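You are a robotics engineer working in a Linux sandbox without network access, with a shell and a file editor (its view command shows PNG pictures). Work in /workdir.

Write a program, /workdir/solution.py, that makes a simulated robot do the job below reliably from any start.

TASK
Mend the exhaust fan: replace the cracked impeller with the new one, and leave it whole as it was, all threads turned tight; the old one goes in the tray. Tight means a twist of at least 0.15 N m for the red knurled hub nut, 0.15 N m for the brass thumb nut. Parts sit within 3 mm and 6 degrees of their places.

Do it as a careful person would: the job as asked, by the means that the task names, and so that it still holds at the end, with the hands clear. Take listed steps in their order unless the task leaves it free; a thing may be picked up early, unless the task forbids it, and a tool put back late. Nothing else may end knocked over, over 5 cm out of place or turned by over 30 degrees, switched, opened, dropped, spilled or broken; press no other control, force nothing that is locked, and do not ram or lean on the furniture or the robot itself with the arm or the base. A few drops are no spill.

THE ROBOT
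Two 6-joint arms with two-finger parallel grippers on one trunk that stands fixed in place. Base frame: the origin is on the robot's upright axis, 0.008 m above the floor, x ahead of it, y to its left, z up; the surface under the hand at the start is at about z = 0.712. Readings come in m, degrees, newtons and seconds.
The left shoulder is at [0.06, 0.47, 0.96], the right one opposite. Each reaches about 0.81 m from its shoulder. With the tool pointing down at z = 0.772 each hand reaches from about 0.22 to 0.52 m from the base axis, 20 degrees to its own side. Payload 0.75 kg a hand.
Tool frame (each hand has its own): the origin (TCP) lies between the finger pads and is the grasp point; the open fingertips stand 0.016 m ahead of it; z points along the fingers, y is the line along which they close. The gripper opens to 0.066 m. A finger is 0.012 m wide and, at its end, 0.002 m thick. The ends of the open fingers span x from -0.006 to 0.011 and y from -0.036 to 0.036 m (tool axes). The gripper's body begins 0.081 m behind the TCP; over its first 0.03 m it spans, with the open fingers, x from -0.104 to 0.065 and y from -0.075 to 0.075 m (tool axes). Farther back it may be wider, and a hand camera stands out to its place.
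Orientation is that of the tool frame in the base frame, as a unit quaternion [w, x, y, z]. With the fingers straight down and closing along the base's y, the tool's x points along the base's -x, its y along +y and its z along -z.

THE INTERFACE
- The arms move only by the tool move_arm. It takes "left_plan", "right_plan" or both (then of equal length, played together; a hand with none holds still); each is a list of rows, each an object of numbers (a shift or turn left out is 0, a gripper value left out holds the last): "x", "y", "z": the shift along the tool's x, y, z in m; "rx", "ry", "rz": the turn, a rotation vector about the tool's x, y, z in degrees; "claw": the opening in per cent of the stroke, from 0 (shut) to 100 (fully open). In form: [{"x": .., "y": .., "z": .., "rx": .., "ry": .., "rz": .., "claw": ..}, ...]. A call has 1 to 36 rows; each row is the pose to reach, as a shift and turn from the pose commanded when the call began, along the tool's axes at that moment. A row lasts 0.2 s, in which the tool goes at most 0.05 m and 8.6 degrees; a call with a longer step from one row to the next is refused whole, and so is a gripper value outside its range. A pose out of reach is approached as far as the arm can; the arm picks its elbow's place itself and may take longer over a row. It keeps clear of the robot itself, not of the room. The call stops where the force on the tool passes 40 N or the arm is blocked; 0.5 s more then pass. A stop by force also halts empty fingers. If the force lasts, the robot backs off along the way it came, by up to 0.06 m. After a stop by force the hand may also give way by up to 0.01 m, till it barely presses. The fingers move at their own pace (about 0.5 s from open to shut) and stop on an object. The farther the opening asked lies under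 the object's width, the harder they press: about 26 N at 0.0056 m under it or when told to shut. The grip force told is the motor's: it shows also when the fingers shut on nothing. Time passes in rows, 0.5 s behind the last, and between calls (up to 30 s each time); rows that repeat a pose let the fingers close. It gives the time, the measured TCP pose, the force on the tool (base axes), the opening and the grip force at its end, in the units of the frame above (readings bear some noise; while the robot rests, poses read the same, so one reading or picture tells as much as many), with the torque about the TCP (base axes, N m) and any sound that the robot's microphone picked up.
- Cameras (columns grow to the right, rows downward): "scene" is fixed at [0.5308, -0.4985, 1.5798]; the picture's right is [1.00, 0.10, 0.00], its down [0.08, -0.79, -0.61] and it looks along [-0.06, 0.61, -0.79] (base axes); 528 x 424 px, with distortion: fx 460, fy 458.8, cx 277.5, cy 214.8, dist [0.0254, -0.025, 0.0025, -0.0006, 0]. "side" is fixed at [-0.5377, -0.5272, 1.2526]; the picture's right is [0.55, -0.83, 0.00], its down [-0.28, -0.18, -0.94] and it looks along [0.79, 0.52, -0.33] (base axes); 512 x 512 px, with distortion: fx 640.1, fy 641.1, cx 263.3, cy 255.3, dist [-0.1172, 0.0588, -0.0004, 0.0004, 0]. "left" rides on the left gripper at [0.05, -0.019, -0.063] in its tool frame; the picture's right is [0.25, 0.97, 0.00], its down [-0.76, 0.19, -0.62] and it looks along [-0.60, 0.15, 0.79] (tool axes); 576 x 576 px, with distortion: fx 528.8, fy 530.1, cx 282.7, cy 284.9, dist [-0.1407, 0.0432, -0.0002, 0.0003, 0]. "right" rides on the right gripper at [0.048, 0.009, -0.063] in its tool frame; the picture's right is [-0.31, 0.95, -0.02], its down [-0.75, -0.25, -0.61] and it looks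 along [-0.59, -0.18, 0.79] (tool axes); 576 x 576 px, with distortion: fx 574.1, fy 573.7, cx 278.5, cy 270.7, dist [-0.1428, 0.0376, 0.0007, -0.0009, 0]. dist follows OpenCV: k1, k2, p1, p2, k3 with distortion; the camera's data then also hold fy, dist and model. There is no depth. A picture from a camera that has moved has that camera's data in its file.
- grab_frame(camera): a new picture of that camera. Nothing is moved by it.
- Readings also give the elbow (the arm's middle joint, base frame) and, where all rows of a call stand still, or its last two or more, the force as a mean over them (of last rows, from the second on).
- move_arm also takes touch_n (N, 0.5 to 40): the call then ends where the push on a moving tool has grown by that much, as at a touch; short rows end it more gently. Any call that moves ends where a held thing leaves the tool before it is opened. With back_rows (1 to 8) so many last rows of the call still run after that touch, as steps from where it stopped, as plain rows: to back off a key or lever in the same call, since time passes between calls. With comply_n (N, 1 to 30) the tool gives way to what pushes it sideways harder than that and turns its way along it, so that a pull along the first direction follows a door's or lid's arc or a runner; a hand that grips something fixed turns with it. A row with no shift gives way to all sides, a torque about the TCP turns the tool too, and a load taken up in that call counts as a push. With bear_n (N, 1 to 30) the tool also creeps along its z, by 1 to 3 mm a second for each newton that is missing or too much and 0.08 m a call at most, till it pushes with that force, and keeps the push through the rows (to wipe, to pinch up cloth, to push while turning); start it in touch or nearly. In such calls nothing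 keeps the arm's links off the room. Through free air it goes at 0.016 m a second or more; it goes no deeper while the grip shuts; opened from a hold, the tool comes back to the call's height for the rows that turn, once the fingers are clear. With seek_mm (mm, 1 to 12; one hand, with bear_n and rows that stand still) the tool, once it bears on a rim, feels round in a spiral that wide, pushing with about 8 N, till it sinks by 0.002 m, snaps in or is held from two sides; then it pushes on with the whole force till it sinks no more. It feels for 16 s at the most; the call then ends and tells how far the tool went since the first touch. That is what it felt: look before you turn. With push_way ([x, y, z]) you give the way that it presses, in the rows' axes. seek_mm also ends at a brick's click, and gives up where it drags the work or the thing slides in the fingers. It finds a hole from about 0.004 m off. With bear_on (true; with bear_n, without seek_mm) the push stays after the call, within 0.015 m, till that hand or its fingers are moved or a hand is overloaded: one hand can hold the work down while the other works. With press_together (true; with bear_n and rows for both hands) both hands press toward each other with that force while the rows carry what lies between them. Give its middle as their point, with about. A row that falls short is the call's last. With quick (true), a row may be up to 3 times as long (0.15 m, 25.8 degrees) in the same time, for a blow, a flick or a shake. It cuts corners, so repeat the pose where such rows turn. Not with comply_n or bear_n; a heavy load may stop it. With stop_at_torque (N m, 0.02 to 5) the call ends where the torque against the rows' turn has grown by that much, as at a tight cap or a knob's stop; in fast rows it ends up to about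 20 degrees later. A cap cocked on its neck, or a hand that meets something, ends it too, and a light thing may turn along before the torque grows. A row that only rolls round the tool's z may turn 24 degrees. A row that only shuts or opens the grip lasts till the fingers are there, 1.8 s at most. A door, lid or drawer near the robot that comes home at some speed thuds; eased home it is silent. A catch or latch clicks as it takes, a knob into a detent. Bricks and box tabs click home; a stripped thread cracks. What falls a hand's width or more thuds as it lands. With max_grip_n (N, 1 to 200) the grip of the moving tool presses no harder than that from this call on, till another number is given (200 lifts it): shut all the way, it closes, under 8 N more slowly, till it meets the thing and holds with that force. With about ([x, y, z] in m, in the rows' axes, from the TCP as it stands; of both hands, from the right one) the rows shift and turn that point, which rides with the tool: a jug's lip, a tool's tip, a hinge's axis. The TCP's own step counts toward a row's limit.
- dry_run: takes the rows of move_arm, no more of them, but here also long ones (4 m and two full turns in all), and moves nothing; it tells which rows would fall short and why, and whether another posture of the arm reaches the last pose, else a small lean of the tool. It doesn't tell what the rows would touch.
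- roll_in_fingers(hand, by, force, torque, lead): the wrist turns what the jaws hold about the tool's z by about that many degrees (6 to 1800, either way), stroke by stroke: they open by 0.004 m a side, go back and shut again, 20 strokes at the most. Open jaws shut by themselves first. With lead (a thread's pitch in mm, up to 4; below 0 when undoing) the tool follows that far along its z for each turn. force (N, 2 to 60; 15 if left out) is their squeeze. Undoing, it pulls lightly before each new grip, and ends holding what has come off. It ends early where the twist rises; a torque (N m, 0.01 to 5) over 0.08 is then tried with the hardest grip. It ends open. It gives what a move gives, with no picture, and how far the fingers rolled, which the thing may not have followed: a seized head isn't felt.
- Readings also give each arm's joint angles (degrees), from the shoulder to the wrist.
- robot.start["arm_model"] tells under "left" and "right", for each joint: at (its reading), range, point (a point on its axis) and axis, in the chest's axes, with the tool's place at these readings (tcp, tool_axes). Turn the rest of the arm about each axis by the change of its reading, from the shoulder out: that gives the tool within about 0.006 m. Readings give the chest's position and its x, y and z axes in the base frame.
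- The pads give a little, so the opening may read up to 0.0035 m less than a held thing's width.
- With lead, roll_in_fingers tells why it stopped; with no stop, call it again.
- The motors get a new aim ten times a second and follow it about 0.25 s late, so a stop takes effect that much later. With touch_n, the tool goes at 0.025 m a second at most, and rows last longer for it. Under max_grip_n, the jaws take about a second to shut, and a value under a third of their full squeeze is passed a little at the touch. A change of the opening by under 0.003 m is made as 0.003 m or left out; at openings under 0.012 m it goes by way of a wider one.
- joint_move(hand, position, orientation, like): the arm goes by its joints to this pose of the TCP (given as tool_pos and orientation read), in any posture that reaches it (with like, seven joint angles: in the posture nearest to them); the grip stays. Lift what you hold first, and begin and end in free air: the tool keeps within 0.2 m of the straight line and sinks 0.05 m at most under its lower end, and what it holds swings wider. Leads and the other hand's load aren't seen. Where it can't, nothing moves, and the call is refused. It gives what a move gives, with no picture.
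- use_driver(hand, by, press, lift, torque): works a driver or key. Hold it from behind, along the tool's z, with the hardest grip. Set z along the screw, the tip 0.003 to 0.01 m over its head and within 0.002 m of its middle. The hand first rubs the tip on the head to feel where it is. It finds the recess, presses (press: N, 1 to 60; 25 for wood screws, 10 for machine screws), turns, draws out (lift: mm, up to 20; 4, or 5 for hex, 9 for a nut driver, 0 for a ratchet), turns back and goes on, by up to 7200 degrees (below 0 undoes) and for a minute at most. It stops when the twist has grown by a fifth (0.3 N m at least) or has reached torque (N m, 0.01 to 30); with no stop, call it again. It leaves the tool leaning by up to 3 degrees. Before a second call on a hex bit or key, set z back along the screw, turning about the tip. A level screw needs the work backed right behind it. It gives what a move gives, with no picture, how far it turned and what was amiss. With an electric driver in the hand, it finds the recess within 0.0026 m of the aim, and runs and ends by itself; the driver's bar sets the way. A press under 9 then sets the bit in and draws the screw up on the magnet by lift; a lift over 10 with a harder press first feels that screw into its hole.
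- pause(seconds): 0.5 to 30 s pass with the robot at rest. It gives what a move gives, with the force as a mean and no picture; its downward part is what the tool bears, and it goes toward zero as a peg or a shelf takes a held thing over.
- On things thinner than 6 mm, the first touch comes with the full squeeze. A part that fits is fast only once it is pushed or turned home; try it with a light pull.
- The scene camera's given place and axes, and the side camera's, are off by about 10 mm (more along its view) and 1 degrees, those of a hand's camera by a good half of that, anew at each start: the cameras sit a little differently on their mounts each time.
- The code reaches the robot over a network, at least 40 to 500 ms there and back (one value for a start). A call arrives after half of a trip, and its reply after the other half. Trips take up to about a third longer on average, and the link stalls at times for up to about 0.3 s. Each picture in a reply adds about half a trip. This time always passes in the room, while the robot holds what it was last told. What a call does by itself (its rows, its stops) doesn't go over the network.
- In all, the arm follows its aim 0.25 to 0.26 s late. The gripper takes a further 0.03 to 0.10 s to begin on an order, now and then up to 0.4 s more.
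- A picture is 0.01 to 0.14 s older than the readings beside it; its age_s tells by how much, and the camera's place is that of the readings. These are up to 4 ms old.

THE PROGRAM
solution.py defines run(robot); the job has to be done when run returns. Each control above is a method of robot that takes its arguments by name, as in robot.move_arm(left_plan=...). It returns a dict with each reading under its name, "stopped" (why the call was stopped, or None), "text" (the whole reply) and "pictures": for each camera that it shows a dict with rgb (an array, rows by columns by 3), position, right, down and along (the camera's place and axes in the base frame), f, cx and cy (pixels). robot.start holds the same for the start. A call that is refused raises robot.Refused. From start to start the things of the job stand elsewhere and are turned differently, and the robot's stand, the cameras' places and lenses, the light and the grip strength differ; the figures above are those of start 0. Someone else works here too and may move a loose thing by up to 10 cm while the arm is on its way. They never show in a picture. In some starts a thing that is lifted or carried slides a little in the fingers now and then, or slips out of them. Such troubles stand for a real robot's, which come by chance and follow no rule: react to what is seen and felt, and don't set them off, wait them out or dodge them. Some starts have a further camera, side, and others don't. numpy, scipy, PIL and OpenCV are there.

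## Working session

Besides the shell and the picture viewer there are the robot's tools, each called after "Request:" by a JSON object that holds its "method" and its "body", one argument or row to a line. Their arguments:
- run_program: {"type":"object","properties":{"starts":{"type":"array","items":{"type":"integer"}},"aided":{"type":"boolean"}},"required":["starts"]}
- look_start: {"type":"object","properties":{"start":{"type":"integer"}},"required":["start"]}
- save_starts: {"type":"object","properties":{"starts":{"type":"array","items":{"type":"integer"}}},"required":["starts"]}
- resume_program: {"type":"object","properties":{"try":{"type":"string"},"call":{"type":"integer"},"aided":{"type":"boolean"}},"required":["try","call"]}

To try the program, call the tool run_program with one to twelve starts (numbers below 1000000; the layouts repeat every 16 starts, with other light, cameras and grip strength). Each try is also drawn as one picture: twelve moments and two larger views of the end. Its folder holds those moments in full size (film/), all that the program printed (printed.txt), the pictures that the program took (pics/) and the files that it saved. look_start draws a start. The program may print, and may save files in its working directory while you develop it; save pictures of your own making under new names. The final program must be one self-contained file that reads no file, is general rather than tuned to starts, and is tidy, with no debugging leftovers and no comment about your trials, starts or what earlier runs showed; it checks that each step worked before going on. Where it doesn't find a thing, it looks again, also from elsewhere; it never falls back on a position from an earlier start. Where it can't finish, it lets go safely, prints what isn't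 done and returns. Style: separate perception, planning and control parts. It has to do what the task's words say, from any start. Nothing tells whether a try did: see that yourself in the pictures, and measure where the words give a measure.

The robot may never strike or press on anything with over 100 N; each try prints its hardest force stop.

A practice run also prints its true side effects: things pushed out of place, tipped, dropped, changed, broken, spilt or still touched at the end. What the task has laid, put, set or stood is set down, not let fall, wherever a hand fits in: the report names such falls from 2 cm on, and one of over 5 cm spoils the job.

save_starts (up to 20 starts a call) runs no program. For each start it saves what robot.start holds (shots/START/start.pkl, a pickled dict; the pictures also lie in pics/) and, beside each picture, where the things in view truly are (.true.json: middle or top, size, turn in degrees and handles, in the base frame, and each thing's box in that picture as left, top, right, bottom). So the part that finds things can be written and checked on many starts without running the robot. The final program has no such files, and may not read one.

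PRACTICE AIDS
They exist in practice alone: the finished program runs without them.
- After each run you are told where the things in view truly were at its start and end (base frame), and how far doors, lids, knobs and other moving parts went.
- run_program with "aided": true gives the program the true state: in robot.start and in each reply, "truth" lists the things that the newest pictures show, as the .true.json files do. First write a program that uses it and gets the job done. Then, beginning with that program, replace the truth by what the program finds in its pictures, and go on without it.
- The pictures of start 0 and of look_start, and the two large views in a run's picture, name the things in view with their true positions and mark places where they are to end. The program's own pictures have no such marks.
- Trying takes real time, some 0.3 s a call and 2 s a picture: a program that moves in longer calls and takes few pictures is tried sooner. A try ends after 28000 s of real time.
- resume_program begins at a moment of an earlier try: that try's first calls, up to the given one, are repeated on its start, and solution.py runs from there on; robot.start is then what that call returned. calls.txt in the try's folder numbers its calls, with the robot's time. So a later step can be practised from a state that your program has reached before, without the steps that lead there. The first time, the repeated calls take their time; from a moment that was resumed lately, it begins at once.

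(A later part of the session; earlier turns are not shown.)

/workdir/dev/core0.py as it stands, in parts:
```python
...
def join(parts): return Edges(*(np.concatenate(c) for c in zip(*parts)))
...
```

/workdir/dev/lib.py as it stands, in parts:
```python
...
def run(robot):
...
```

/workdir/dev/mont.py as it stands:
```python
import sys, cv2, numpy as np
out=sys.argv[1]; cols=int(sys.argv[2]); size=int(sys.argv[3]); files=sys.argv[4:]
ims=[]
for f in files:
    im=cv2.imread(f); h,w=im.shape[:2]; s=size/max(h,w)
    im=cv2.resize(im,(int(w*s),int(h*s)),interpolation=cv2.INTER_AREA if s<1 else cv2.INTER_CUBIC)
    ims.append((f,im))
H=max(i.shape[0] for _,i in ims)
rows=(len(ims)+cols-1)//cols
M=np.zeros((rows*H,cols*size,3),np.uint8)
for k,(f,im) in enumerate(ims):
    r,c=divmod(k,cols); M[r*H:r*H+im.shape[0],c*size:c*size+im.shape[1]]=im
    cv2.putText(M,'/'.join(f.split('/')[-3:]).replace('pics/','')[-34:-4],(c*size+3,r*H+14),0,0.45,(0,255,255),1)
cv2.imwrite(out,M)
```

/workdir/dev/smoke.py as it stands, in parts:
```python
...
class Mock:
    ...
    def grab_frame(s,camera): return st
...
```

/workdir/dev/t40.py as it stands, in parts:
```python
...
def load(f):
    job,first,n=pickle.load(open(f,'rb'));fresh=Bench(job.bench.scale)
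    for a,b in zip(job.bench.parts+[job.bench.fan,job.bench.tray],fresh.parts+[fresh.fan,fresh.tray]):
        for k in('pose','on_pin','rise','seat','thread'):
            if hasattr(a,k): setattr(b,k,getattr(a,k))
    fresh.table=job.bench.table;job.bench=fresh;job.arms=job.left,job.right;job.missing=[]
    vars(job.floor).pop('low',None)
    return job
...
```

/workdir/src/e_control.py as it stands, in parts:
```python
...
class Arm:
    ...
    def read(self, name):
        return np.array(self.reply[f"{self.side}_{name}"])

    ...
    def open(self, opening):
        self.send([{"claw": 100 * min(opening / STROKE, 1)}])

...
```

Request:
{"method": "run_program", "body": {
  "starts": [212,213,214,215,216,217,218,219,220,221,222,223],
  "aided": false
}}

```text
start 212: the program ran to its end; ended at 1558 s after 796 calls; force stops 0; side effects: none; picture: runs/047_start212/film.png
truly, at the start (base frame, m): new impeller middle [0.418, 0.062, 0.727], turned -139.0 degrees; brass collar middle [0.486, 0.243, 0.778], turned -108.0 degrees; wire guard middle [0.486, 0.243, 0.797], turned -63.0 degrees; red knurled hub nut middle [0.486, 0.243, 0.793], turned -108.0 degrees; brass thumb nut middle [0.442, 0.33, 0.785], turned -108.0 degrees; brass thumb nut middle [0.53, 0.155, 0.785], turned -108.0 degrees; cracked impeller middle [0.485, 0.24, 0.759], turned -108.0 degrees; fan scrap top [0.405, -0.164, 0.717], turned -96.0 degrees; tray middle [0.405, -0.164, 0.723], turned -96.0 degrees; batten holder middle [0.583, -0.117, 0.735], turned -98.0 degrees; see-through carrier bag middle [0.599, -0.173, 0.771]; wide yellow tape roll middle [0.637, -0.056, 0.743], turned -98.0 degrees; green exhaust fan middle [0.486, 0.243, 0.753], turned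 -108.0 degrees; batten holder middle [0.571, -0.185, 0.735], turned -98.0 degrees; ceiling rose middle [0.662, -0.173, 0.766], turned -98.0 degrees; screw box middle [0.569, -0.256, 0.73], turned -93.0 degrees
truly, at the end (base frame, m): new impeller middle [0.467, 0.241, 0.759], turned -108.0 degrees; brass collar middle [0.468, 0.244, 0.778], turned -98.0 degrees; wire guard middle [0.468, 0.244, 0.797], turned -62.0 degrees; red knurled hub nut middle [0.468, 0.244, 0.793], turned -120.0 degrees; brass thumb nut middle [0.422, 0.33, 0.785], turned 1.0 degrees; brass thumb nut middle [0.514, 0.157, 0.785], turned 170.0 degrees; cracked impeller middle [0.405, -0.165, 0.732], turned -115.0 degrees; fan scrap top [0.405, -0.164, 0.717], turned -96.0 degrees; green exhaust fan middle [0.468, 0.244, 0.753], turned -107.0 degrees; lead's lamp holder middle [0.568, -0.395, 0.73], turned 111.0 degrees; lamp holder push bar middle [0.569, -0.398, 0.729], slid to -0.003 (shut -0.003, open 0.003); holder box middle [0.588, -0.501, 0.747], turned -98.0 degrees; screw box middle [0.569, -0.256, 0.73], turned -93.0 degrees; tray middle [0.405, -0.164, 0.723], turned -96.0 degrees; fan plate box middle [0.593, -0.624, 0.769], turned -48.0 degrees; white cable coil middle [0.59, -0.628, 0.734], turned -98.0 degrees
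truly, parts that move: lamp holder push bar slides from -3 (shut) to 3 (open) mm: -3 at the start, -3 to -3 on the way, -3 at the end
The hub nut is tightened with 0.29 N m.
The far thumb nut is tightened with 0.28 N m.
The near thumb nut is tightened with 0.31 N m.
The fan is mended.

start 213: the program ran to its end; ended at 1501 s after 848 calls; force stops 0; side effects: none; picture: runs/047_start213/film.png
truly, at the start (base frame, m): new impeller middle [0.439, -0.144, 0.726], turned -39.0 degrees; brass collar middle [0.482, 0.26, 0.776], turned -94.0 degrees; wire guard middle [0.482, 0.26, 0.794], turned -49.0 degrees; red knurled hub nut middle [0.482, 0.26, 0.79], turned -94.0 degrees; brass thumb nut middle [0.419, 0.333, 0.782], turned -94.0 degrees; brass thumb nut middle [0.544, 0.186, 0.782], turned -94.0 degrees; cracked impeller middle [0.481, 0.256, 0.756], turned -94.0 degrees; fan scrap top [0.442, 0.047, 0.715], turned -74.0 degrees; tray middle [0.442, 0.047, 0.721], turned -74.0 degrees; green exhaust fan middle [0.482, 0.26, 0.751], turned -94.0 degrees; batten holder middle [0.611, -0.082, 0.734], turned -90.0 degrees; see-through carrier bag middle [0.635, -0.135, 0.77]; batten holder middle [0.609, -0.151, 0.734], turned -90.0 degrees; wide yellow tape roll middle [0.655, -0.014, 0.743], turned -90.0 degrees; screw box middle [0.618, -0.222, 0.73], turned -85.0 degrees; ceiling rose middle [0.698, -0.126, 0.767], turned -90.0 degrees
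truly, at the end (base frame, m): new impeller middle [0.469, 0.262, 0.756], turned -19.0 degrees; brass collar middle [0.466, 0.263, 0.776], turned -93.0 degrees; wire guard middle [0.466, 0.262, 0.794], turned -46.0 degrees; red knurled hub nut middle [0.466, 0.263, 0.79], turned 149.0 degrees; brass thumb nut middle [0.398, 0.332, 0.782], turned 71.0 degrees; brass thumb nut middle [0.533, 0.194, 0.782], turned -64.0 degrees; cracked impeller middle [0.45, 0.036, 0.73], turned -98.0 degrees; fan scrap top [0.442, 0.047, 0.715], turned -74.0 degrees; green exhaust fan middle [0.466, 0.263, 0.751], turned -90.0 degrees; lead's lamp holder middle [0.617, -0.354, 0.728], turned 143.0 degrees; lamp holder push bar middle [0.619, -0.356, 0.728], slid to -0.003 (shut -0.003, open 0.003); holder box middle [0.673, -0.461, 0.745], turned -90.0 degrees
truly, parts that move: lamp holder push bar slides from -3 (shut) to 3 (open) mm: -3 at the start, -3 to -3 on the way, -3 at the end
Setback: the new impeller is not where it was.
The hub nut is tightened with 0.29 N m.
The far thumb nut is tightened with 0.33 N m.
The near thumb nut is tightened with 0.29 N m.
The fan is mended.

start 214: the program ran to its end; ended at 1377 s after 780 calls; force stops 0; side effects: none; picture: runs/047_start214/film.png
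truly, at the start (base frame, m): new impeller middle [0.318, -0.097, 0.74], turned -44.0 degrees; wire guard middle [0.36, 0.306, 0.809], turned -42.0 degrees; red knurled hub nut middle [0.36, 0.306, 0.805], turned -87.0 degrees; brass thumb nut middle [0.287, 0.372, 0.797], turned -87.0 degrees; brass thumb nut middle [0.432, 0.24, 0.797], turned -87.0 degrees; cracked impeller middle [0.36, 0.303, 0.771], turned -87.0 degrees; fan scrap top [0.327, 0.106, 0.729], turned -78.0 degrees; tray middle [0.327, 0.106, 0.734], turned -78.0 degrees; green exhaust fan middle [0.36, 0.306, 0.765], turned -87.0 degrees; batten holder middle [0.513, -0.011, 0.747], turned -88.0 degrees; exhaust fan leaflet middle [0.651, 0.478, 0.858], turned -82.0 degrees; see-through carrier bag middle [0.539, -0.063, 0.783]; wide yellow tape roll middle [0.554, 0.059, 0.758], turned -88.0 degrees; batten holder middle [0.514, -0.08, 0.747], turned -88.0 degrees; screw box middle [0.525, -0.151, 0.743], turned -83.0 degrees; ceiling rose middle [0.601, -0.052, 0.779], turned -88.0 degrees
truly, at the end (base frame, m): new impeller middle [0.358, 0.309, 0.771], turned -4.0 degrees; wire guard middle [0.356, 0.309, 0.809], turned -42.0 degrees; red knurled hub nut middle [0.355, 0.309, 0.805], turned -163.0 degrees; brass thumb nut middle [0.283, 0.375, 0.797], turned 118.0 degrees; brass thumb nut middle [0.428, 0.243, 0.797], turned -81.0 degrees; cracked impeller middle [0.325, 0.103, 0.743], turned -118.0 degrees; fan scrap top [0.327, 0.106, 0.729], turned -78.0 degrees; green exhaust fan middle [0.355, 0.309, 0.765], turned -87.0 degrees; lead's lamp holder middle [0.519, -0.296, 0.742], turned 152.0 degrees; holder box middle [0.588, -0.387, 0.759], turned -88.0 degrees; exhaust fan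 leaflet middle [0.652, 0.478, 0.858], turned -82.0 degrees; fan plate box middle [0.616, -0.508, 0.781], turned -38.0 degrees; white cable coil middle [0.614, -0.512, 0.746], turned -88.0 degrees; tray middle [0.327, 0.106, 0.734], turned -78.0 degrees; white carrier bag middle [0.703, -0.444, 0.79]; screw box middle [0.525, -0.151, 0.743], turned -83.0 degrees
truly, parts that move: lamp holder push bar slides from -3 (shut) to 3 (open) mm: -3 at the start, -3 to -3 on the way, -3 at the end
Setback: the new impeller is not where it was.
The hub nut is tightened with 0.41 N m.
The far thumb nut is tightened with 0.34 N m.
The near thumb nut is tightened with 0.29 N m.
The fan is mended.

start 215: the program ran to its end; ended at 1604 s after 926 calls; force stops 0; side effects: none; picture: runs/047_start215/film.png
truly, at the start (base frame, m): new impeller middle [0.298, -0.027, 0.724], turned 65.0 degrees; brass collar middle [0.36, 0.172, 0.773], turned -83.0 degrees; wire guard middle [0.36, 0.172, 0.792], turned -38.0 degrees; red knurled hub nut middle [0.36, 0.172, 0.787], turned -83.0 degrees; brass thumb nut middle [0.285, 0.23, 0.779], turned -83.0 degrees; brass thumb nut middle [0.434, 0.114, 0.779], turned -83.0 degrees; cracked impeller middle [0.36, 0.169, 0.754], turned -83.0 degrees; fan scrap top [0.234, -0.183, 0.715], turned -117.0 degrees; green exhaust fan middle [0.36, 0.172, 0.749], turned -83.0 degrees; tray middle [0.234, -0.183, 0.721], turned -117.0 degrees; wide yellow tape roll middle [0.494, -0.097, 0.739], turned -97.0 degrees; see-through carrier bag middle [0.459, -0.215, 0.769]; batten holder middle [0.442, -0.159, 0.731], turned -97.0 degrees; batten holder middle [0.432, -0.228, 0.731], turned -97.0 degrees; ceiling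 rose middle [0.522, -0.213, 0.765], turned -97.0 degrees; ceiling rose middle [0.548, -0.147, 0.727], turned -97.0 degrees
truly, at the end (base frame, m): new impeller middle [0.354, 0.177, 0.754], turned 132.0 degrees; brass collar middle [0.356, 0.175, 0.773], turned -70.0 degrees; wire guard middle [0.357, 0.174, 0.792], turned -38.0 degrees; red knurled hub nut middle [0.356, 0.175, 0.787], turned 52.0 degrees; brass thumb nut middle [0.282, 0.233, 0.779], turned -74.0 degrees; brass thumb nut middle [0.43, 0.116, 0.779], turned -66.0 degrees; cracked impeller middle [0.232, -0.18, 0.729], turned 177.0 degrees; lead's lamp holder middle [0.421, -0.425, 0.727], turned 112.0 degrees; lamp holder push bar middle [0.422, -0.428, 0.727], slid to -0.003 (shut -0.003, open 0.003); holder box middle [0.456, -0.543, 0.742], turned -97.0 degrees; screw box middle [0.431, -0.299, 0.727], turned -92.0 degrees; green lead middle [0.594, -0.415, 0.766]; drill bit box middle [0.561, -0.4, 0.734], turned -97.0 degrees; see-through carrier bag middle [0.459, -0.215, 0.769]; batten holder middle [0.432, -0.228, 0.731], turned -97.0 degrees; fan plate box middle [0.463, -0.666, 0.767], turned -47.0 degrees
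truly, parts that move: lamp holder push bar slides from -3 (shut) to 3 (open) mm: -3 at the start, -3 to -3 on the way, -3 at the end
The hub nut is tightened with 0.29 N m.
Setback: stopped in row 7 (left hand): the held thing left the tool; the commanded pose is now the measured one.
Setback: stopped in row 5 (left hand): the arm was blocked; the commanded pose is now the measured one.
The far thumb nut is tightened with 0.30 N m.
The near thumb nut is tightened with 0.32 N m.
The fan is mended.

start 216: the program ran to its end; ended at 1788 s after 828 calls; force stops 0; side effects: none; picture: runs/047_start216/film.png
truly, at the start (base frame, m): new impeller middle [0.361, -0.174, 0.738], turned 69.0 degrees; brass collar middle [0.419, 0.17, 0.787], turned -72.0 degrees; wire guard middle [0.419, 0.17, 0.805], turned -27.0 degrees; red knurled hub nut middle [0.419, 0.17, 0.8], turned -72.0 degrees; brass thumb nut middle [0.337, 0.213, 0.793], turned -72.0 degrees; brass thumb nut middle [0.502, 0.128, 0.793], turned -72.0 degrees; cracked impeller middle [0.42, 0.168, 0.768], turned -72.0 degrees; fan scrap top [0.378, -0.039, 0.728], turned -89.0 degrees; tray middle [0.378, -0.039, 0.734], turned -89.0 degrees; green exhaust fan middle [0.419, 0.17, 0.763], turned -72.0 degrees; batten holder middle [0.56, -0.142, 0.747], turned -90.0 degrees; see-through carrier bag middle [0.584, -0.195, 0.783]; wide yellow tape roll middle [0.604, -0.074, 0.753], turned -90.0 degrees; batten holder middle [0.558, -0.211, 0.747], turned -90.0 degrees; ceiling rose middle [0.646, -0.186, 0.779], turned -90.0 degrees; screw box middle [0.566, -0.282, 0.741], turned -85.0 degrees
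truly, at the end (base frame, m): new impeller middle [0.407, 0.177, 0.768], turned 147.0 degrees; brass collar middle [0.41, 0.176, 0.787], turned -65.0 degrees; wire guard middle [0.41, 0.177, 0.805], turned -29.0 degrees; red knurled hub nut middle [0.41, 0.176, 0.8], turned -136.0 degrees; brass thumb nut middle [0.329, 0.221, 0.793], turned -53.0 degrees; brass thumb nut middle [0.491, 0.131, 0.793], turned 135.0 degrees; cracked impeller middle [0.374, -0.04, 0.742], turned -124.0 degrees; fan scrap top [0.378, -0.039, 0.728], turned -89.0 degrees; lead's lamp holder middle [0.575, -0.412, 0.742], turned 123.0 degrees; lamp holder push bar middle [0.576, -0.415, 0.741], slid to -0.003 (shut -0.003, open 0.003); green exhaust fan middle [0.41, 0.176, 0.763], turned -74.0 degrees; screw box middle [0.566, -0.282, 0.741], turned -85.0 degrees; holder box middle [0.62, -0.521, 0.757], turned -90.0 degrees; batten holder middle [0.558, -0.211, 0.747], turned -90.0 degrees; see-through carrier bag middle [0.584, -0.195, 0.783]
truly, parts that move: lamp holder push bar slides from -3 (shut) to 3 (open) mm: -3 at the start, -3 to -3 on the way, -3 at the end
The hub nut is tightened with 0.30 N m.
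The far thumb nut is tightened with 0.28 N m.
The near thumb nut is tightened with 0.28 N m.
The fan is mended.

start 217: the program ran to its end; ended at 1750 s after 825 calls; force stops 0; side effects: none; picture: runs/047_start217/film.png
truly, at the start (base frame, m): new impeller middle [0.308, -0.063, 0.736], turned -103.0 degrees; brass collar middle [0.386, 0.152, 0.786], turned -102.0 degrees; wire guard middle [0.386, 0.152, 0.804], turned -57.0 degrees; red knurled hub nut middle [0.386, 0.152, 0.8], turned -102.0 degrees; brass thumb nut middle [0.335, 0.232, 0.792], turned -102.0 degrees; brass thumb nut middle [0.438, 0.072, 0.792], turned -102.0 degrees; cracked impeller middle [0.386, 0.149, 0.767], turned -102.0 degrees; fan scrap top [0.253, -0.24, 0.726], turned -118.0 degrees; green exhaust fan middle [0.386, 0.152, 0.761], turned -102.0 degrees; wide yellow tape roll middle [0.496, -0.152, 0.754], turned -103.0 degrees; batten holder middle [0.44, -0.207, 0.743], turned -103.0 degrees; see-through carrier bag middle [0.451, -0.263, 0.778]; tray middle [0.253, -0.24, 0.731], turned -118.0 degrees; ceiling rose middle [0.514, -0.269, 0.778], turned -103.0 degrees; batten holder middle [0.422, -0.273, 0.743], turned -103.0 degrees; ceiling rose middle [0.546, -0.205, 0.738], turned -103.0 degrees
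truly, at the end (base frame, m): new impeller middle [0.375, 0.15, 0.767], turned -103.0 degrees; brass collar middle [0.375, 0.153, 0.786], turned -115.0 degrees; wire guard middle [0.376, 0.152, 0.804], turned -56.0 degrees; red knurled hub nut middle [0.375, 0.153, 0.8], turned 176.0 degrees; brass thumb nut middle [0.322, 0.232, 0.792], turned -72.0 degrees; brass thumb nut middle [0.429, 0.074, 0.792], turned -86.0 degrees; cracked impeller middle [0.254, -0.242, 0.74], turned -105.0 degrees; fan scrap top [0.253, -0.24, 0.726], turned -118.0 degrees; lead's lamp holder middle [0.375, -0.465, 0.739], turned 131.0 degrees; lamp holder push bar middle [0.377, -0.468, 0.739], slid to -0.003 (shut -0.003, open 0.003); screw box middle [0.415, -0.344, 0.739], turned -97.0 degrees; holder box middle [0.414, -0.589, 0.754], turned -103.0 degrees; see-through carrier bag middle [0.451, -0.263, 0.778]; green lead middle [0.561, -0.478, 0.776]; batten holder middle [0.422, -0.273, 0.743], turned -103.0 degrees; drill bit box middle [0.533, -0.458, 0.746], turned -103.0 degrees
truly, parts that move: lamp holder push bar slides from -3 (shut) to 3 (open) mm: -3 at the start, -3 to -3 on the way, -3 at the end
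The hub nut is tightened with 0.33 N m.
The far thumb nut is tightened with 0.30 N m.
The near thumb nut is tightened with 0.30 N m.
The fan is mended.

start 218: the program ran to its end; ended at 1557 s after 820 calls; force stops 0; side effects: none; picture: runs/047_start218/film.png
truly, at the start (base frame, m): new impeller middle [0.277, -0.03, 0.745], turned -116.0 degrees; wire guard middle [0.389, 0.168, 0.815], turned -53.0 degrees; red knurled hub nut middle [0.389, 0.168, 0.81], turned -98.0 degrees; brass thumb nut middle [0.329, 0.246, 0.802], turned -98.0 degrees; brass thumb nut middle [0.449, 0.089, 0.802], turned -98.0 degrees; cracked impeller middle [0.389, 0.165, 0.776], turned -98.0 degrees; fan scrap top [0.264, -0.193, 0.734], turned -97.0 degrees; see-through carrier bag middle [0.469, -0.227, 0.788]; tray middle [0.264, -0.193, 0.739], turned -97.0 degrees; batten holder middle [0.456, -0.17, 0.75], turned -101.0 degrees; wide yellow tape roll middle [0.512, -0.113, 0.76], turned -102.0 degrees; batten holder middle [0.44, -0.238, 0.75], turned -101.0 degrees; ceiling rose middle [0.532, -0.23, 0.786], turned -101.0 degrees; screw box middle [0.434, -0.309, 0.747], turned -96.0 degrees; ceiling rose middle [0.562, -0.166, 0.746], turned -101.0 degrees; junction box middle [0.538, -0.235, 0.75], turned -121.0 degrees
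truly, at the end (base frame, m): new impeller middle [0.376, 0.177, 0.776], turned -98.0 degrees; brass collar middle [0.376, 0.18, 0.796], turned -114.0 degrees; wire guard middle [0.376, 0.18, 0.815], turned -52.0 degrees; red knurled hub nut middle [0.376, 0.18, 0.81], turned 94.0 degrees; brass thumb nut middle [0.315, 0.258, 0.802], turned 158.0 degrees; brass thumb nut middle [0.438, 0.103, 0.802], turned -102.0 degrees; cracked impeller middle [0.263, -0.196, 0.748], turned -104.0 degrees; fan scrap top [0.264, -0.193, 0.734], turned -97.0 degrees; lead's lamp holder middle [0.466, -0.412, 0.747], turned 93.0 degrees; lamp holder push bar middle [0.466, -0.415, 0.746], slid to -0.003 (shut -0.003, open 0.003); holder box middle [0.441, -0.554, 0.761], turned -101.0 degrees; screw box middle [0.434, -0.309, 0.747], turned -96.0 degrees; green lead middle [0.585, -0.43, 0.784]; drill bit box middle [0.556, -0.419, 0.754], turned -101.0 degrees; see-through carrier bag middle [0.469, -0.227, 0.788]; batten holder middle [0.44, -0.238, 0.75], turned -101.0 degrees
truly, parts that move: lamp holder push bar slides from -3 (shut) to 3 (open) mm: -3 at the start, -3 to -3 on the way, -3 at the end
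Setback: stopped in row 5 (left hand): the held thing left the tool; the commanded pose is now the measured one.
The hub nut is tightened with 0.33 N m.
The far thumb nut is tightened with 0.30 N m.
The near thumb nut is tightened with 0.29 N m.
The fan is mended.

start 219: the program ran to its end; ended at 1559 s after 790 calls; force stops 0; side effects: none; picture: runs/047_start219/film.png
truly, at the start (base frame, m): new impeller middle [0.341, 0.049, 0.728], turned 114.0 degrees; brass collar middle [0.397, 0.227, 0.778], turned -92.0 degrees; wire guard middle [0.397, 0.227, 0.797], turned -47.0 degrees; red knurled hub nut middle [0.397, 0.227, 0.792], turned -92.0 degrees; brass thumb nut middle [0.331, 0.298, 0.784], turned -92.0 degrees; brass thumb nut middle [0.463, 0.156, 0.784], turned -92.0 degrees; cracked impeller middle [0.397, 0.224, 0.758], turned -92.0 degrees; fan scrap top [0.354, -0.128, 0.717], turned -108.0 degrees; tray middle [0.354, -0.128, 0.723], turned -108.0 degrees; batten holder middle [0.545, -0.106, 0.735], turned -90.0 degrees; see-through carrier bag middle [0.569, -0.159, 0.771]; wide yellow tape roll middle [0.589, -0.039, 0.744], turned -90.0 degrees; batten holder middle [0.543, -0.175, 0.735], turned -90.0 degrees; green exhaust fan middle [0.397, 0.227, 0.753], turned -92.0 degrees; ceiling rose middle [0.632, -0.15, 0.767], turned -90.0 degrees; screw box middle [0.551, -0.246, 0.731], turned -85.0 degrees
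truly, at the end (base frame, m): new impeller middle [0.391, 0.233, 0.758], turned 123.0 degrees; brass collar middle [0.393, 0.23, 0.778], turned -106.0 degrees; wire guard middle [0.394, 0.23, 0.797], turned -47.0 degrees; red knurled hub nut middle [0.393, 0.23, 0.792], turned -77.0 degrees; brass thumb nut middle [0.327, 0.302, 0.784], turned 38.0 degrees; brass thumb nut middle [0.458, 0.159, 0.784], turned -148.0 degrees; cracked impeller middle [0.356, -0.13, 0.731], turned -108.0 degrees; fan scrap top [0.354, -0.128, 0.717], turned -108.0 degrees; green exhaust fan middle [0.393, 0.23, 0.753], turned -92.0 degrees; lead's lamp holder middle [0.568, -0.386, 0.73], turned 133.0 degrees; lamp holder push bar middle [0.57, -0.389, 0.73], slid to -0.003 (shut -0.003, open 0.003); holder box middle [0.605, -0.485, 0.749], turned -90.0 degrees; screw box middle [0.551, -0.246, 0.731], turned -85.0 degrees; tray middle [0.354, -0.128, 0.723], turned -108.0 degrees; fan plate box middle [0.628, -0.607, 0.769], turned -40.0 degrees; batten holder middle [0.543, -0.175, 0.735], turned -90.0 degrees
truly, parts that move: lamp holder push bar slides from -3 (shut) to 3 (open) mm: -3 at the start, -3 to -3 on the way, -3 at the end
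The hub nut is tightened with 0.32 N m.
The far thumb nut is tightened with 0.29 N m.
The near thumb nut is tightened with 0.32 N m.
The fan is mended.

start 220: the program ran to its end; ended at 1378 s after 809 calls; force stops 0; side effects: none; picture: runs/047_start220/film.png
truly, at the start (base frame, m): new impeller middle [0.35, 0.071, 0.727], turned 52.0 degrees; brass collar middle [0.389, 0.25, 0.776], turned -82.0 degrees; wire guard middle [0.389, 0.25, 0.795], turned -37.0 degrees; red knurled hub nut middle [0.389, 0.25, 0.79], turned -82.0 degrees; brass thumb nut middle [0.312, 0.308, 0.782], turned -82.0 degrees; brass thumb nut middle [0.466, 0.192, 0.782], turned -82.0 degrees; cracked impeller middle [0.389, 0.247, 0.757], turned -82.0 degrees; fan scrap top [0.377, -0.1, 0.716], turned -104.0 degrees; green exhaust fan middle [0.389, 0.25, 0.751], turned -82.0 degrees; tray middle [0.377, -0.1, 0.722], turned -104.0 degrees; see-through carrier bag middle [0.575, -0.1, 0.771]; batten holder middle [0.549, -0.048, 0.733], turned -88.0 degrees; exhaust fan leaflet middle [0.712, 0.334, 0.845], turned -103.0 degrees; wide yellow tape roll middle [0.59, 0.021, 0.743], turned -88.0 degrees; batten holder middle [0.55, -0.117, 0.733], turned -88.0 degrees
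truly, at the end (base frame, m): new impeller middle [0.386, 0.254, 0.757], turned 61.0 degrees; brass collar middle [0.384, 0.251, 0.776], turned -85.0 degrees; wire guard middle [0.385, 0.251, 0.795], turned -37.0 degrees; red knurled hub nut middle [0.384, 0.252, 0.791], turned -156.0 degrees; brass thumb nut middle [0.307, 0.31, 0.782], turned -154.0 degrees; brass thumb nut middle [0.46, 0.193, 0.782], turned -32.0 degrees; cracked impeller middle [0.38, -0.105, 0.73], turned -120.0 degrees; fan scrap top [0.377, -0.1, 0.716], turned -104.0 degrees; green exhaust fan middle [0.384, 0.252, 0.751], turned -82.0 degrees; lead's lamp holder middle [0.54, -0.334, 0.729], turned 138.0 degrees; lamp holder push bar middle [0.542, -0.337, 0.729], slid to -0.003 (shut -0.003, open 0.003); holder box middle [0.625, -0.424, 0.744], turned -88.0 degrees; fan plate box middle [0.65, -0.549, 0.768], turned -41.0 degrees; exhaust fan leaflet middle [0.712, 0.334, 0.845], turned -103.0 degrees; screw box middle [0.561, -0.188, 0.731], turned -83.0 degrees; white cable coil middle [0.652, -0.551, 0.733], turned -89.0 degrees
truly, parts that move: lamp holder push bar slides from -3 (shut) to 3 (open) mm: -3 at the start, -3 to -3 on the way, -3 at the end
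The hub nut is tightened with 0.29 N m.
The far thumb nut is tightened with 0.32 N m.
The near thumb nut is tightened with 0.28 N m.
The fan is mended.

start 221: the program ran to its end; ended at 1542 s after 892 calls; force stops 0; side effects: none; picture: runs/047_start221/film.png
truly, at the start (base frame, m): new impeller middle [0.414, 0.111, 0.731], turned -83.0 degrees; brass collar middle [0.457, 0.3, 0.78], turned -73.0 degrees; wire guard middle [0.457, 0.3, 0.798], turned -28.0 degrees; red knurled hub nut middle [0.457, 0.3, 0.794], turned -73.0 degrees; brass thumb nut middle [0.373, 0.344, 0.786], turned -73.0 degrees; brass thumb nut middle [0.54, 0.255, 0.786], turned -73.0 degrees; cracked impeller middle [0.458, 0.297, 0.761], turned -73.0 degrees; fan scrap top [0.441, -0.054, 0.721], turned -85.0 degrees; tray middle [0.441, -0.054, 0.727], turned -85.0 degrees; green exhaust fan middle [0.457, 0.3, 0.755], turned -73.0 degrees; batten holder middle [0.616, -0.011, 0.737], turned -84.0 degrees; see-through carrier bag middle [0.644, -0.062, 0.775]; batten holder middle [0.621, -0.08, 0.737], turned -84.0 degrees; exhaust fan leaflet middle [0.712, 0.463, 0.849], turned -85.0 degrees; wide yellow tape roll middle [0.652, 0.061, 0.747], turned -84.0 degrees
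truly, at the end (base frame, m): new impeller middle [0.45, 0.299, 0.761], turned -133.0 degrees; wire guard middle [0.452, 0.3, 0.798], turned -15.0 degrees; red knurled hub nut middle [0.452, 0.301, 0.794], turned 66.0 degrees; brass thumb nut middle [0.361, 0.326, 0.786], turned 157.0 degrees; brass thumb nut middle [0.544, 0.276, 0.786], turned -43.0 degrees; cracked impeller middle [0.443, -0.06, 0.735], turned -45.0 degrees; fan scrap top [0.441, -0.054, 0.721], turned -85.0 degrees; green exhaust fan middle [0.452, 0.301, 0.755], turned -60.0 degrees; exhaust fan leaflet middle [0.714, 0.463, 0.849], turned -86.0 degrees
truly, parts that move: lamp holder push bar slides from -3 (shut) to 3 (open) mm: -3 at the start, -3 to -3 on the way, -3 at the end
Setback: the fan is not where it was.
Setback: the cracked impeller cannot be taken as it lies.
The hub nut is tightened with 0.29 N m.
The far thumb nut is tightened with 0.28 N m.
The near thumb nut is tightened with 0.30 N m.
The fan is mended.

start 222: the program ran to its end; ended at 1860 s after 872 calls; force stops 0; side effects: none; picture: runs/047_start222/film.png
truly, at the start (base frame, m): new impeller middle [0.457, -0.009, 0.734], turned -110.0 degrees; brass collar middle [0.5, 0.154, 0.783], turned -119.0 degrees; wire guard middle [0.5, 0.154, 0.801], turned -74.0 degrees; red knurled hub nut middle [0.5, 0.154, 0.797], turned -119.0 degrees; brass thumb nut middle [0.474, 0.244, 0.789], turned -119.0 degrees; brass thumb nut middle [0.527, 0.063, 0.789], turned -119.0 degrees; cracked impeller middle [0.499, 0.151, 0.764], turned -119.0 degrees; fan scrap top [0.336, -0.172, 0.723], turned -104.0 degrees; tray middle [0.336, -0.172, 0.729], turned -104.0 degrees; green exhaust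 fan middle [0.5, 0.154, 0.758], turned -119.0 degrees; batten holder middle [0.552, -0.201, 0.742], turned -102.0 degrees; wide yellow tape roll middle [0.609, -0.145, 0.749], turned -103.0 degrees; see-through carrier bag middle [0.564, -0.258, 0.778]; batten holder middle [0.535, -0.268, 0.742], turned -102.0 degrees; ceiling rose middle [0.627, -0.263, 0.772], turned -102.0 degrees; screw box middle [0.528, -0.339, 0.737], turned -97.0 degrees
truly, at the end (base frame, m): new impeller middle [0.497, 0.154, 0.764], turned -121.0 degrees; brass collar middle [0.498, 0.156, 0.783], turned -109.0 degrees; wire guard middle [0.499, 0.156, 0.801], turned -73.0 degrees; red knurled hub nut middle [0.498, 0.157, 0.797], turned -17.0 degrees; brass thumb nut middle [0.47, 0.247, 0.789], turned -23.0 degrees; brass thumb nut middle [0.526, 0.066, 0.789], turned 90.0 degrees; cracked impeller middle [0.331, -0.169, 0.738], turned -110.0 degrees; fan scrap top [0.336, -0.171, 0.723], turned -104.0 degrees; lead's lamp holder middle [0.476, -0.477, 0.737], turned 108.0 degrees; lamp holder push bar middle [0.477, -0.48, 0.736], slid to -0.003 (shut -0.003, open 0.003); screw box middle [0.528, -0.339, 0.737], turned -97.0 degrees; holder box middle [0.529, -0.584, 0.754], turned -102.0 degrees; batten holder middle [0.535, -0.268, 0.742], turned -102.0 degrees; tray middle [0.336, -0.171, 0.729], turned -104.0 degrees; see-through carrier bag middle [0.564, -0.258, 0.778]; ceiling rose middle [0.627, -0.263, 0.772], turned -102.0 degrees
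truly, parts that move: lamp holder push bar slides from -3 (shut) to 3 (open) mm: -3 at the start, -3 to -3 on the way, -3 at the end
Setback: the new impeller is not where it was.
The hub nut is tightened with 0.30 N m.
Setback: stopped in row 5 (left hand): the held thing left the tool; the commanded pose is now the measured one.
The far thumb nut is tightened with 0.33 N m.
The near thumb nut is tightened with 0.28 N m.
The fan is mended.

start 223: the program ran to its end; ended at 1534 s after 826 calls; force stops 0; side effects: none; picture: runs/047_start223/film.png
truly, at the start (base frame, m): new impeller middle [0.278, -0.241, 0.738], turned -153.0 degrees; brass collar middle [0.438, 0.153, 0.789], turned -91.0 degrees; wire guard middle [0.438, 0.153, 0.808], turned -46.0 degrees; red knurled hub nut middle [0.438, 0.153, 0.803], turned -91.0 degrees; brass thumb nut middle [0.37, 0.223, 0.795], turned -91.0 degrees; brass thumb nut middle [0.506, 0.084, 0.795], turned -91.0 degrees; cracked impeller middle [0.438, 0.15, 0.769], turned -91.0 degrees; fan scrap top [0.382, -0.05, 0.728], turned -81.0 degrees; tray middle [0.382, -0.05, 0.733], turned -81.0 degrees; green exhaust fan middle [0.438, 0.153, 0.764], turned -91.0 degrees; batten holder middle [0.513, -0.216, 0.745], turned -102.0 degrees; wide yellow tape roll middle [0.569, -0.158, 0.754], turned -102.0 degrees; see-through carrier bag middle [0.525, -0.272, 0.781]; batten holder middle [0.497, -0.283, 0.745], turned -102.0 degrees; ceiling rose middle [0.589, -0.276, 0.776], turned -102.0 degrees
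truly, at the end (base frame, m): new impeller middle [0.436, 0.152, 0.769], turned -92.0 degrees; brass collar middle [0.436, 0.155, 0.789], turned -97.0 degrees; wire guard middle [0.436, 0.155, 0.808], turned -46.0 degrees; red knurled hub nut middle [0.436, 0.155, 0.803], turned -161.0 degrees; brass thumb nut middle [0.368, 0.225, 0.795], turned 0.0 degrees; brass thumb nut middle [0.504, 0.086, 0.795], turned 170.0 degrees; cracked impeller middle [0.382, -0.055, 0.742], turned -115.0 degrees; fan scrap top [0.382, -0.05, 0.728], turned -81.0 degrees; lead's lamp holder middle [0.46, -0.453, 0.741], turned 140.0 degrees; lamp holder push bar middle [0.462, -0.456, 0.74], slid to -0.003 (shut -0.003, open 0.003); screw box middle [0.491, -0.354, 0.741], turned -97.0 degrees; holder box middle [0.496, -0.599, 0.759], turned -102.0 degrees; batten holder middle [0.497, -0.283, 0.745], turned -102.0 degrees; see-through carrier bag middle [0.525, -0.272, 0.781]; ceiling rose middle [0.589, -0.276, 0.776], turned -102.0 degrees; drill bit box middle [0.612, -0.465, 0.748], turned -102.0 degrees
truly, parts that move: lamp holder push bar slides from -3 (shut) to 3 (open) mm: -3 at the start, -3 to -3 on the way, -3 at the end
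The hub nut is tightened with 0.35 N m.
The far thumb nut is tightened with 0.28 N m.
The near thumb nut is tightened with 0.34 N m.
The fan is mended.
```

```bash
cd /workdir; grep -nE "blocked|left the tool" runs/047_start215/calls.txt | cut -c1-300; head -c 600 runs/047_start215/calls.txt; ls runs/047_start215/pics | head -5; ls runs/047_start215/pics | wc -l
```

```text
1 1.4 s joint_move
2 6.6 s move_arm
3 7.4 s joint_move
4 11.1 s move_arm
5 13.3 s move_arm
6 13.4 s grab_frame
7 16.2 s move_arm
8 16.3 s grab_frame
9 19.5 s move_arm
10 19.6 s grab_frame
11 23.4 s move_arm
12 23.5 s grab_frame
13 26.1 s move_arm
14 26.2 s grab_frame
15 29.5 s move_arm
16 29.6 s grab_frame
17 32.8 s move_arm
18 32.9 s grab_frame
19 35.6 s move_arm
20 35.7 s grab_frame
21 39.5 s move_arm
22 39.6 s grab_frame
23 44.7 s move_arm
24 44.8 s grab_frame
25 47.6 s move_arm
26 47.7 s grab_frame
27 50.8 s move_arm
28 50.9 s grab_frame
29 53.3 s move_arm
30 53.4 s grab_frame
31 56.5 s mo000_left.json
000_left.png
000_right.json
000_right.png
000_scene.json
404
```

View /workdir/runs/047_start221/film.png

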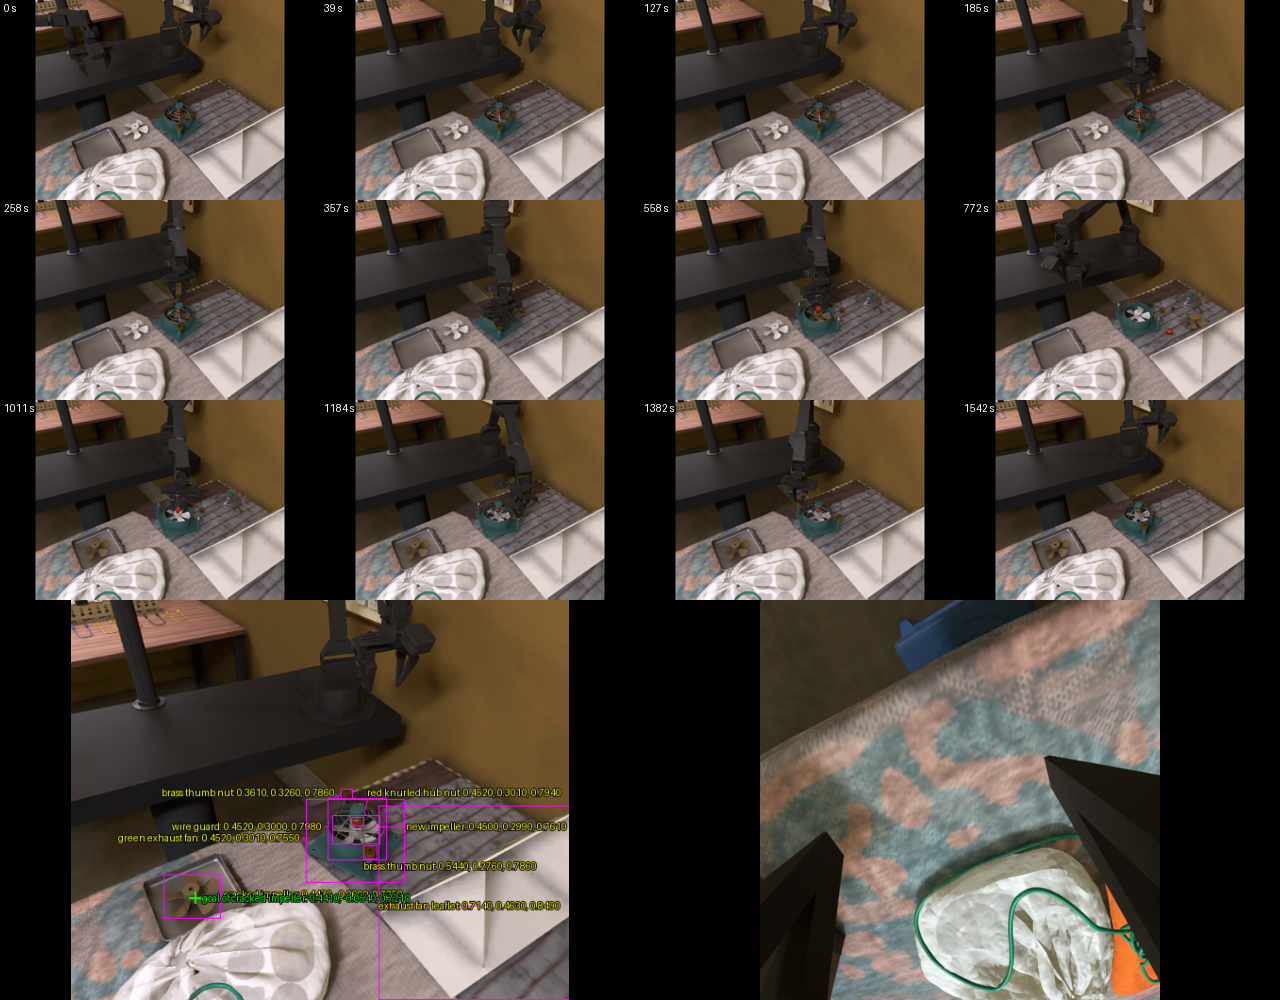

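```bash
cd /workdir && for r in 215 221; do echo $r; grep joint_move runs/047_start$r/calls.txt | tr '\n' ';'; echo; done; python - <<'E'
import re
L=open('/workdir/runs/047_start215/calls.txt').read().split('\n')
js=[i for i,l in enumerate(L) if 'joint_move' in l]
print(js)
pic=0;out=[]
for i,l in enumerate(L):
    if 'grab' in l: pic+=1
    if js[2]-14<=i<=js[3]+25: out.append(l.replace('move_arm','m').replace('grab_frame','G%d'%pic))
print('; '.join(out))
E
ls runs/047_start215/pics | tail -4
```

```text
215
1 1.4 s joint_move;3 7.4 s joint_move;590 1084.0 s joint_move;619 1139.0 s joint_move;925 1599.3 s joint_move;
221
1 0.8 s joint_move;3 7.6 s joint_move;329 650.8 s joint_move;336 666.1 s joint_move;891 1537.7 s joint_move;
[0, 2, 589, 618, 924]
576 1063.9 s m; 577 1064.0 s G146; 578 1066.8 s m; 579 1066.8 s G147; 580 1069.4 s m; 581 1069.5 s G148; 582 1071.4 s m; 583 1072.8 s m; 584 1074.8 s m; 585 1077.4 s m; 586 1078.4 s m; 587 1079.4 s m; 588 1080.4 s m; 589 1083.2 s m; 590 1084.0 s joint_move; 591 1087.4 s m; 592 1087.5 s G149; 593 1091.6 s m; 594 1091.7 s G150; 595 1092.5 s dry_run; 596 1096.9 s m; 597 1096.9 s G151; 598 1099.7 s m; 599 1099.7 s G152; 600 1102.1 s m; 601 1102.1 s G153; 602 1104.1 s m; 603 1105.5 s m; 604 1107.5 s m; 605 1107.6 s dry_run; 606 1113.5 s m; 607 1113.5 s G154; 608 1116.8 s m; 609 1117.8 s m; 610 1118.7 s m; 611 1121.3 s m; 612 1127.3 s m; 613 1127.3 s G155; 614 1128.0 s dry_run; 615 1133.4 s m; 616 1134.8 s m; 617 1135.6 s m; 618 1138.2 s m; 619 1139.0 s joint_move; 620 1139.2 s dry_run; 621 1144.1 s m; 622 1148.3 s m; 623 1148.4 s G156; 624 1151.1 s m; 625 1151.2 s G157; 626 1153.7 s m; 627 1153.8 s G158; 628 1155.7 s m; 629 1157.5 s m; 630 1159.1 s m; 631 1161.1 s m; 632 1161.3 s dry_run; 633 1166.5 s m; 634 1166.6 s G159; 635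 1169.8 s m; 636 1170.8 s m; 637 1171.8 s m; 638 1174.3 s m; 639 1180.2 s m; 640 1180.2 s G160; 641 1180.9 s dry_run; 642 1186.1 s m; 643 1186.2 s G161; 644 1188.9 s m
972_left.json
972_left.png
979_left.json
979_left.png
```

```bash
cd /workdir && python - <<'E'
import glob,json,subprocess
fs=sorted([f for f in glob.glob('runs/047_start215/pics/*.png') if '/000_' not in f],key=lambda f:int(f.split('/')[-1].split('_')[0]))
print(len(fs))
sel=fs[147:163]
for f in sel:
    j=json.load(open(f[:-3]+'json'));print(f.split('/')[-1],[round(x,3) for x in j['position']],[round(x,2) for x in j['along']])
subprocess.run(['python','dev/mont.py','v/a.png','4','300']+sel)
E
ls runs/047_start215/film
```

```text
198
631_left.png [0.405, 0.298, 0.795] [0.58, -0.11, -0.8]
642_left.png [0.284, 0.347, 0.994] [0.58, -0.11, -0.81]
644_left.png [0.352, 0.35, 0.874] [0.59, -0.07, -0.81]
647_left.png [0.487, 0.304, 0.858] [0.05, 0.15, -0.99]
649_left.png [0.465, 0.31, 0.823] [0.04, 0.15, -0.99]
651_left.png [0.452, 0.315, 0.804] [0.05, 0.15, -0.99]
658_left.png [0.378, 0.352, 0.766] [0.46, 0.81, -0.36]
664_left.png [0.307, 0.432, 0.861] [0.59, 0.08, -0.81]
674_left.png [0.426, 0.43, 0.869] [0.05, 0.29, -0.96]
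676_left.png [0.419, 0.419, 0.837] [0.05, 0.28, -0.96]
678_left.png [0.412, 0.411, 0.81] [0.05, 0.28, -0.96]
685_left.png [0.372, 0.352, 0.764] [0.46, 0.81, -0.36]
692_left.png [0.306, 0.43, 0.862] [0.59, 0.08, -0.8]
695_left.png [0.427, 0.435, 0.872] [0.05, 0.29, -0.96]
697_left.png [0.422, 0.424, 0.837] [0.05, 0.28, -0.96]
699_left.png [0.415, 0.416, 0.811] [0.05, 0.28, -0.96]
00_0s.png
01_40s.png
02_96s.png
03_183s.png
04_258s.png
05_357s.png
06_548s.png
07_766s.png
08_999s.png
09_1174s.png
10_1378s.png
11_1604s.png
```

View /workdir/v/a.png

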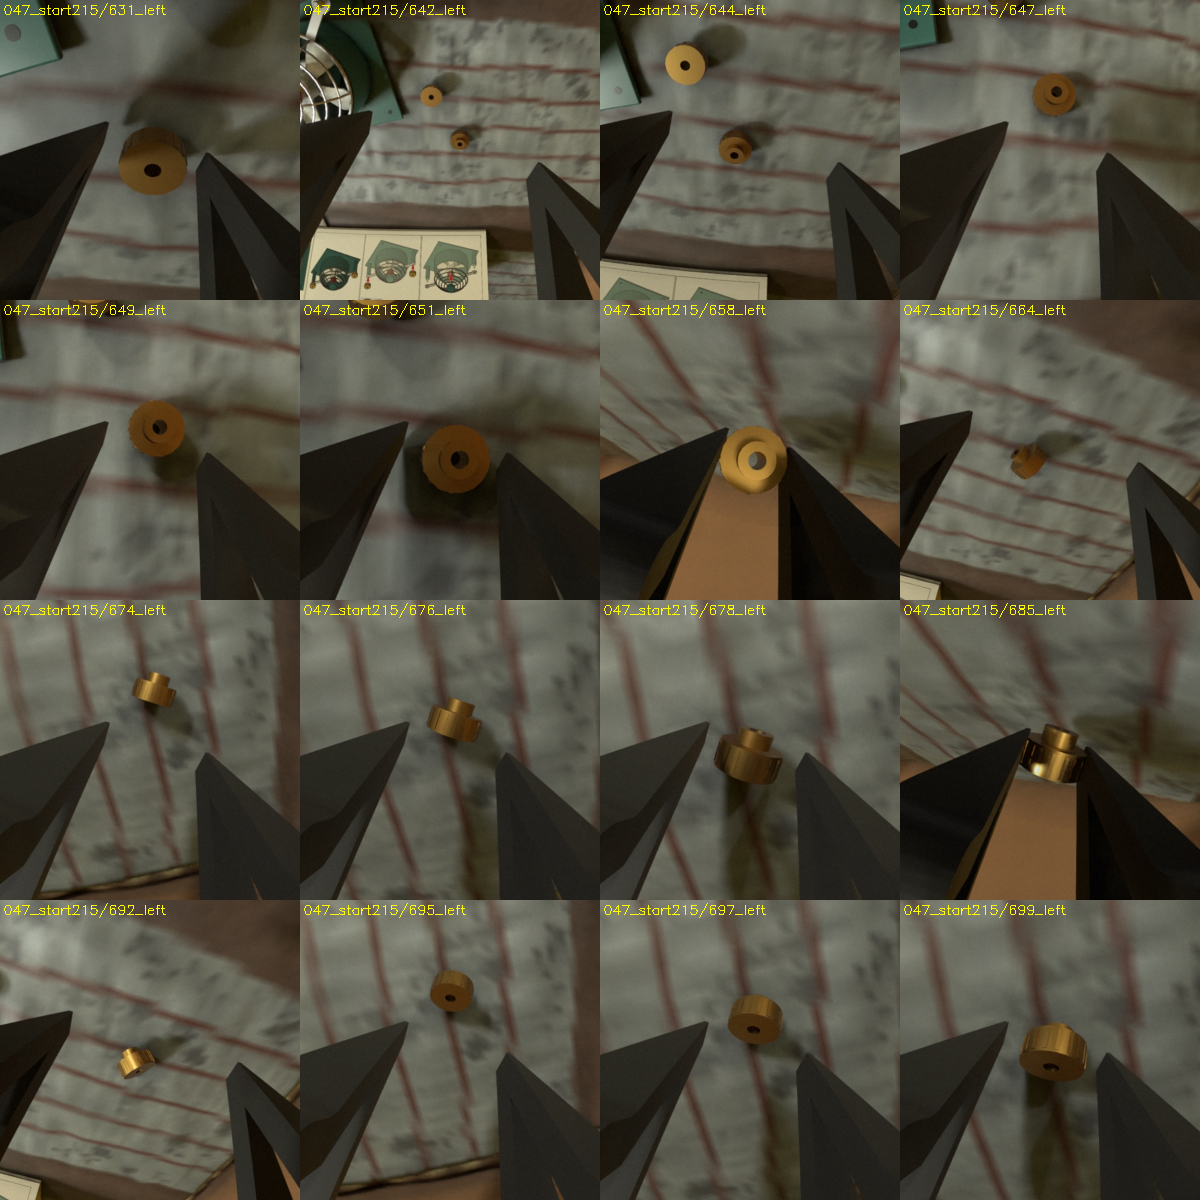

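```bash
cd /workdir && cat > solution.py <<'E'
import cv2
def run(robot):
    print('\n'.join(l for l in robot.start['text'].split('\n') if not l.startswith(('right','chest'))))
    cv2.imwrite('/workdir/v/a.png', cv2.resize(robot.grab_frame(camera='scene')['pictures']['scene']['rgb'][...,::-1],None,fx=1.6,fy=1.6))
E
```

```text
(no output)
```

Request:
{"method": "resume_program", "body": {
  "try": "047_start215",
  "call": 616,
  "aided": false
}}

```text
start 215: the program ran to its end; ended at 1135 s after 1 calls; force stops 0; side effects: none; picture: runs/048_start215/film.png
truly, at the start (base frame, m): new impeller middle [0.298, -0.027, 0.724], turned 65.0 degrees; brass collar middle [0.36, 0.172, 0.773], turned -83.0 degrees; wire guard middle [0.36, 0.172, 0.792], turned -38.0 degrees; red knurled hub nut middle [0.36, 0.172, 0.787], turned -83.0 degrees; brass thumb nut middle [0.285, 0.23, 0.779], turned -83.0 degrees; brass thumb nut middle [0.434, 0.114, 0.779], turned -83.0 degrees; cracked impeller middle [0.36, 0.169, 0.754], turned -83.0 degrees; fan scrap top [0.234, -0.183, 0.715], turned -117.0 degrees; green exhaust fan middle [0.36, 0.172, 0.749], turned -83.0 degrees; tray middle [0.234, -0.183, 0.721], turned -117.0 degrees; wide yellow tape roll middle [0.494, -0.097, 0.739], turned -97.0 degrees; see-through carrier bag middle [0.459, -0.215, 0.769]; batten holder middle [0.442, -0.159, 0.731], turned -97.0 degrees; batten holder middle [0.432, -0.228, 0.731], turned -97.0 degrees; ceiling rose middle [0.522, -0.213, 0.765], turned -97.0 degrees; ceiling rose middle [0.548, -0.147, 0.727], turned -97.0 degrees
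truly, at the end (base frame, m): new impeller middle [0.353, 0.181, 0.754], turned 133.0 degrees; brass collar middle [0.355, 0.179, 0.773], turned -69.0 degrees; wire guard middle [0.355, 0.178, 0.792], turned -37.0 degrees; red knurled hub nut middle [0.354, 0.179, 0.787], turned 53.0 degrees; brass thumb nut middle [0.393, 0.309, 0.718], turned 85.0 degrees; brass thumb nut middle [0.413, 0.437, 0.722], turned -36.0 degrees; cracked impeller middle [0.232, -0.18, 0.729], turned 177.0 degrees; lead's lamp holder middle [0.421, -0.425, 0.727], turned 112.0 degrees; lamp holder push bar middle [0.422, -0.428, 0.727], slid to -0.003 (shut -0.003, open 0.003); holder box middle [0.456, -0.543, 0.742], turned -97.0 degrees; green exhaust fan middle [0.354, 0.179, 0.749], turned -83.0 degrees; screw box middle [0.431, -0.299, 0.727], turned -92.0 degrees; green lead middle [0.594, -0.415, 0.766]; drill bit box middle [0.561, -0.4, 0.734], turned -97.0 degrees; see-through carrier bag middle [0.459, -0.215, 0.769]; batten holder middle [0.432, -0.228, 0.731], turned -97.0 degrees
truly, parts that move: lamp holder push bar slides from -3 (shut) to 3 (open) mm: -3 at the start, -3 to -3 on the way, -3 at the end
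clock: 1134.8
left_tool_pos: [0.4365, 0.4778, 0.845]
left_orientation: [0.128, 0.85, 0.437, -0.265]
left_force: [2.4, 0.2, -1.6]
left_wrist_torque: [0.0, -0.1, 0.04]
left_gripper_width: 0.0379
left_grasp_force: 0.2
left_joint angles: [-12.4, 32.0, 0.0, 93.2, 21.7, 82.7, -146.2]
left_elbow: [0.2651, 0.5148, 1.183]
left joints allow a turn about the tool's z of: [30.0, -320.0]
the left forearm leant on something, up to 10 N
stops so far: 1
stopped in row 5 (left hand): the arm was blocked; the commanded pose is now the measured one
```

```bash
cd /workdir && cp /tmp/final_047.py solution.py
```

```text
(no output)
```

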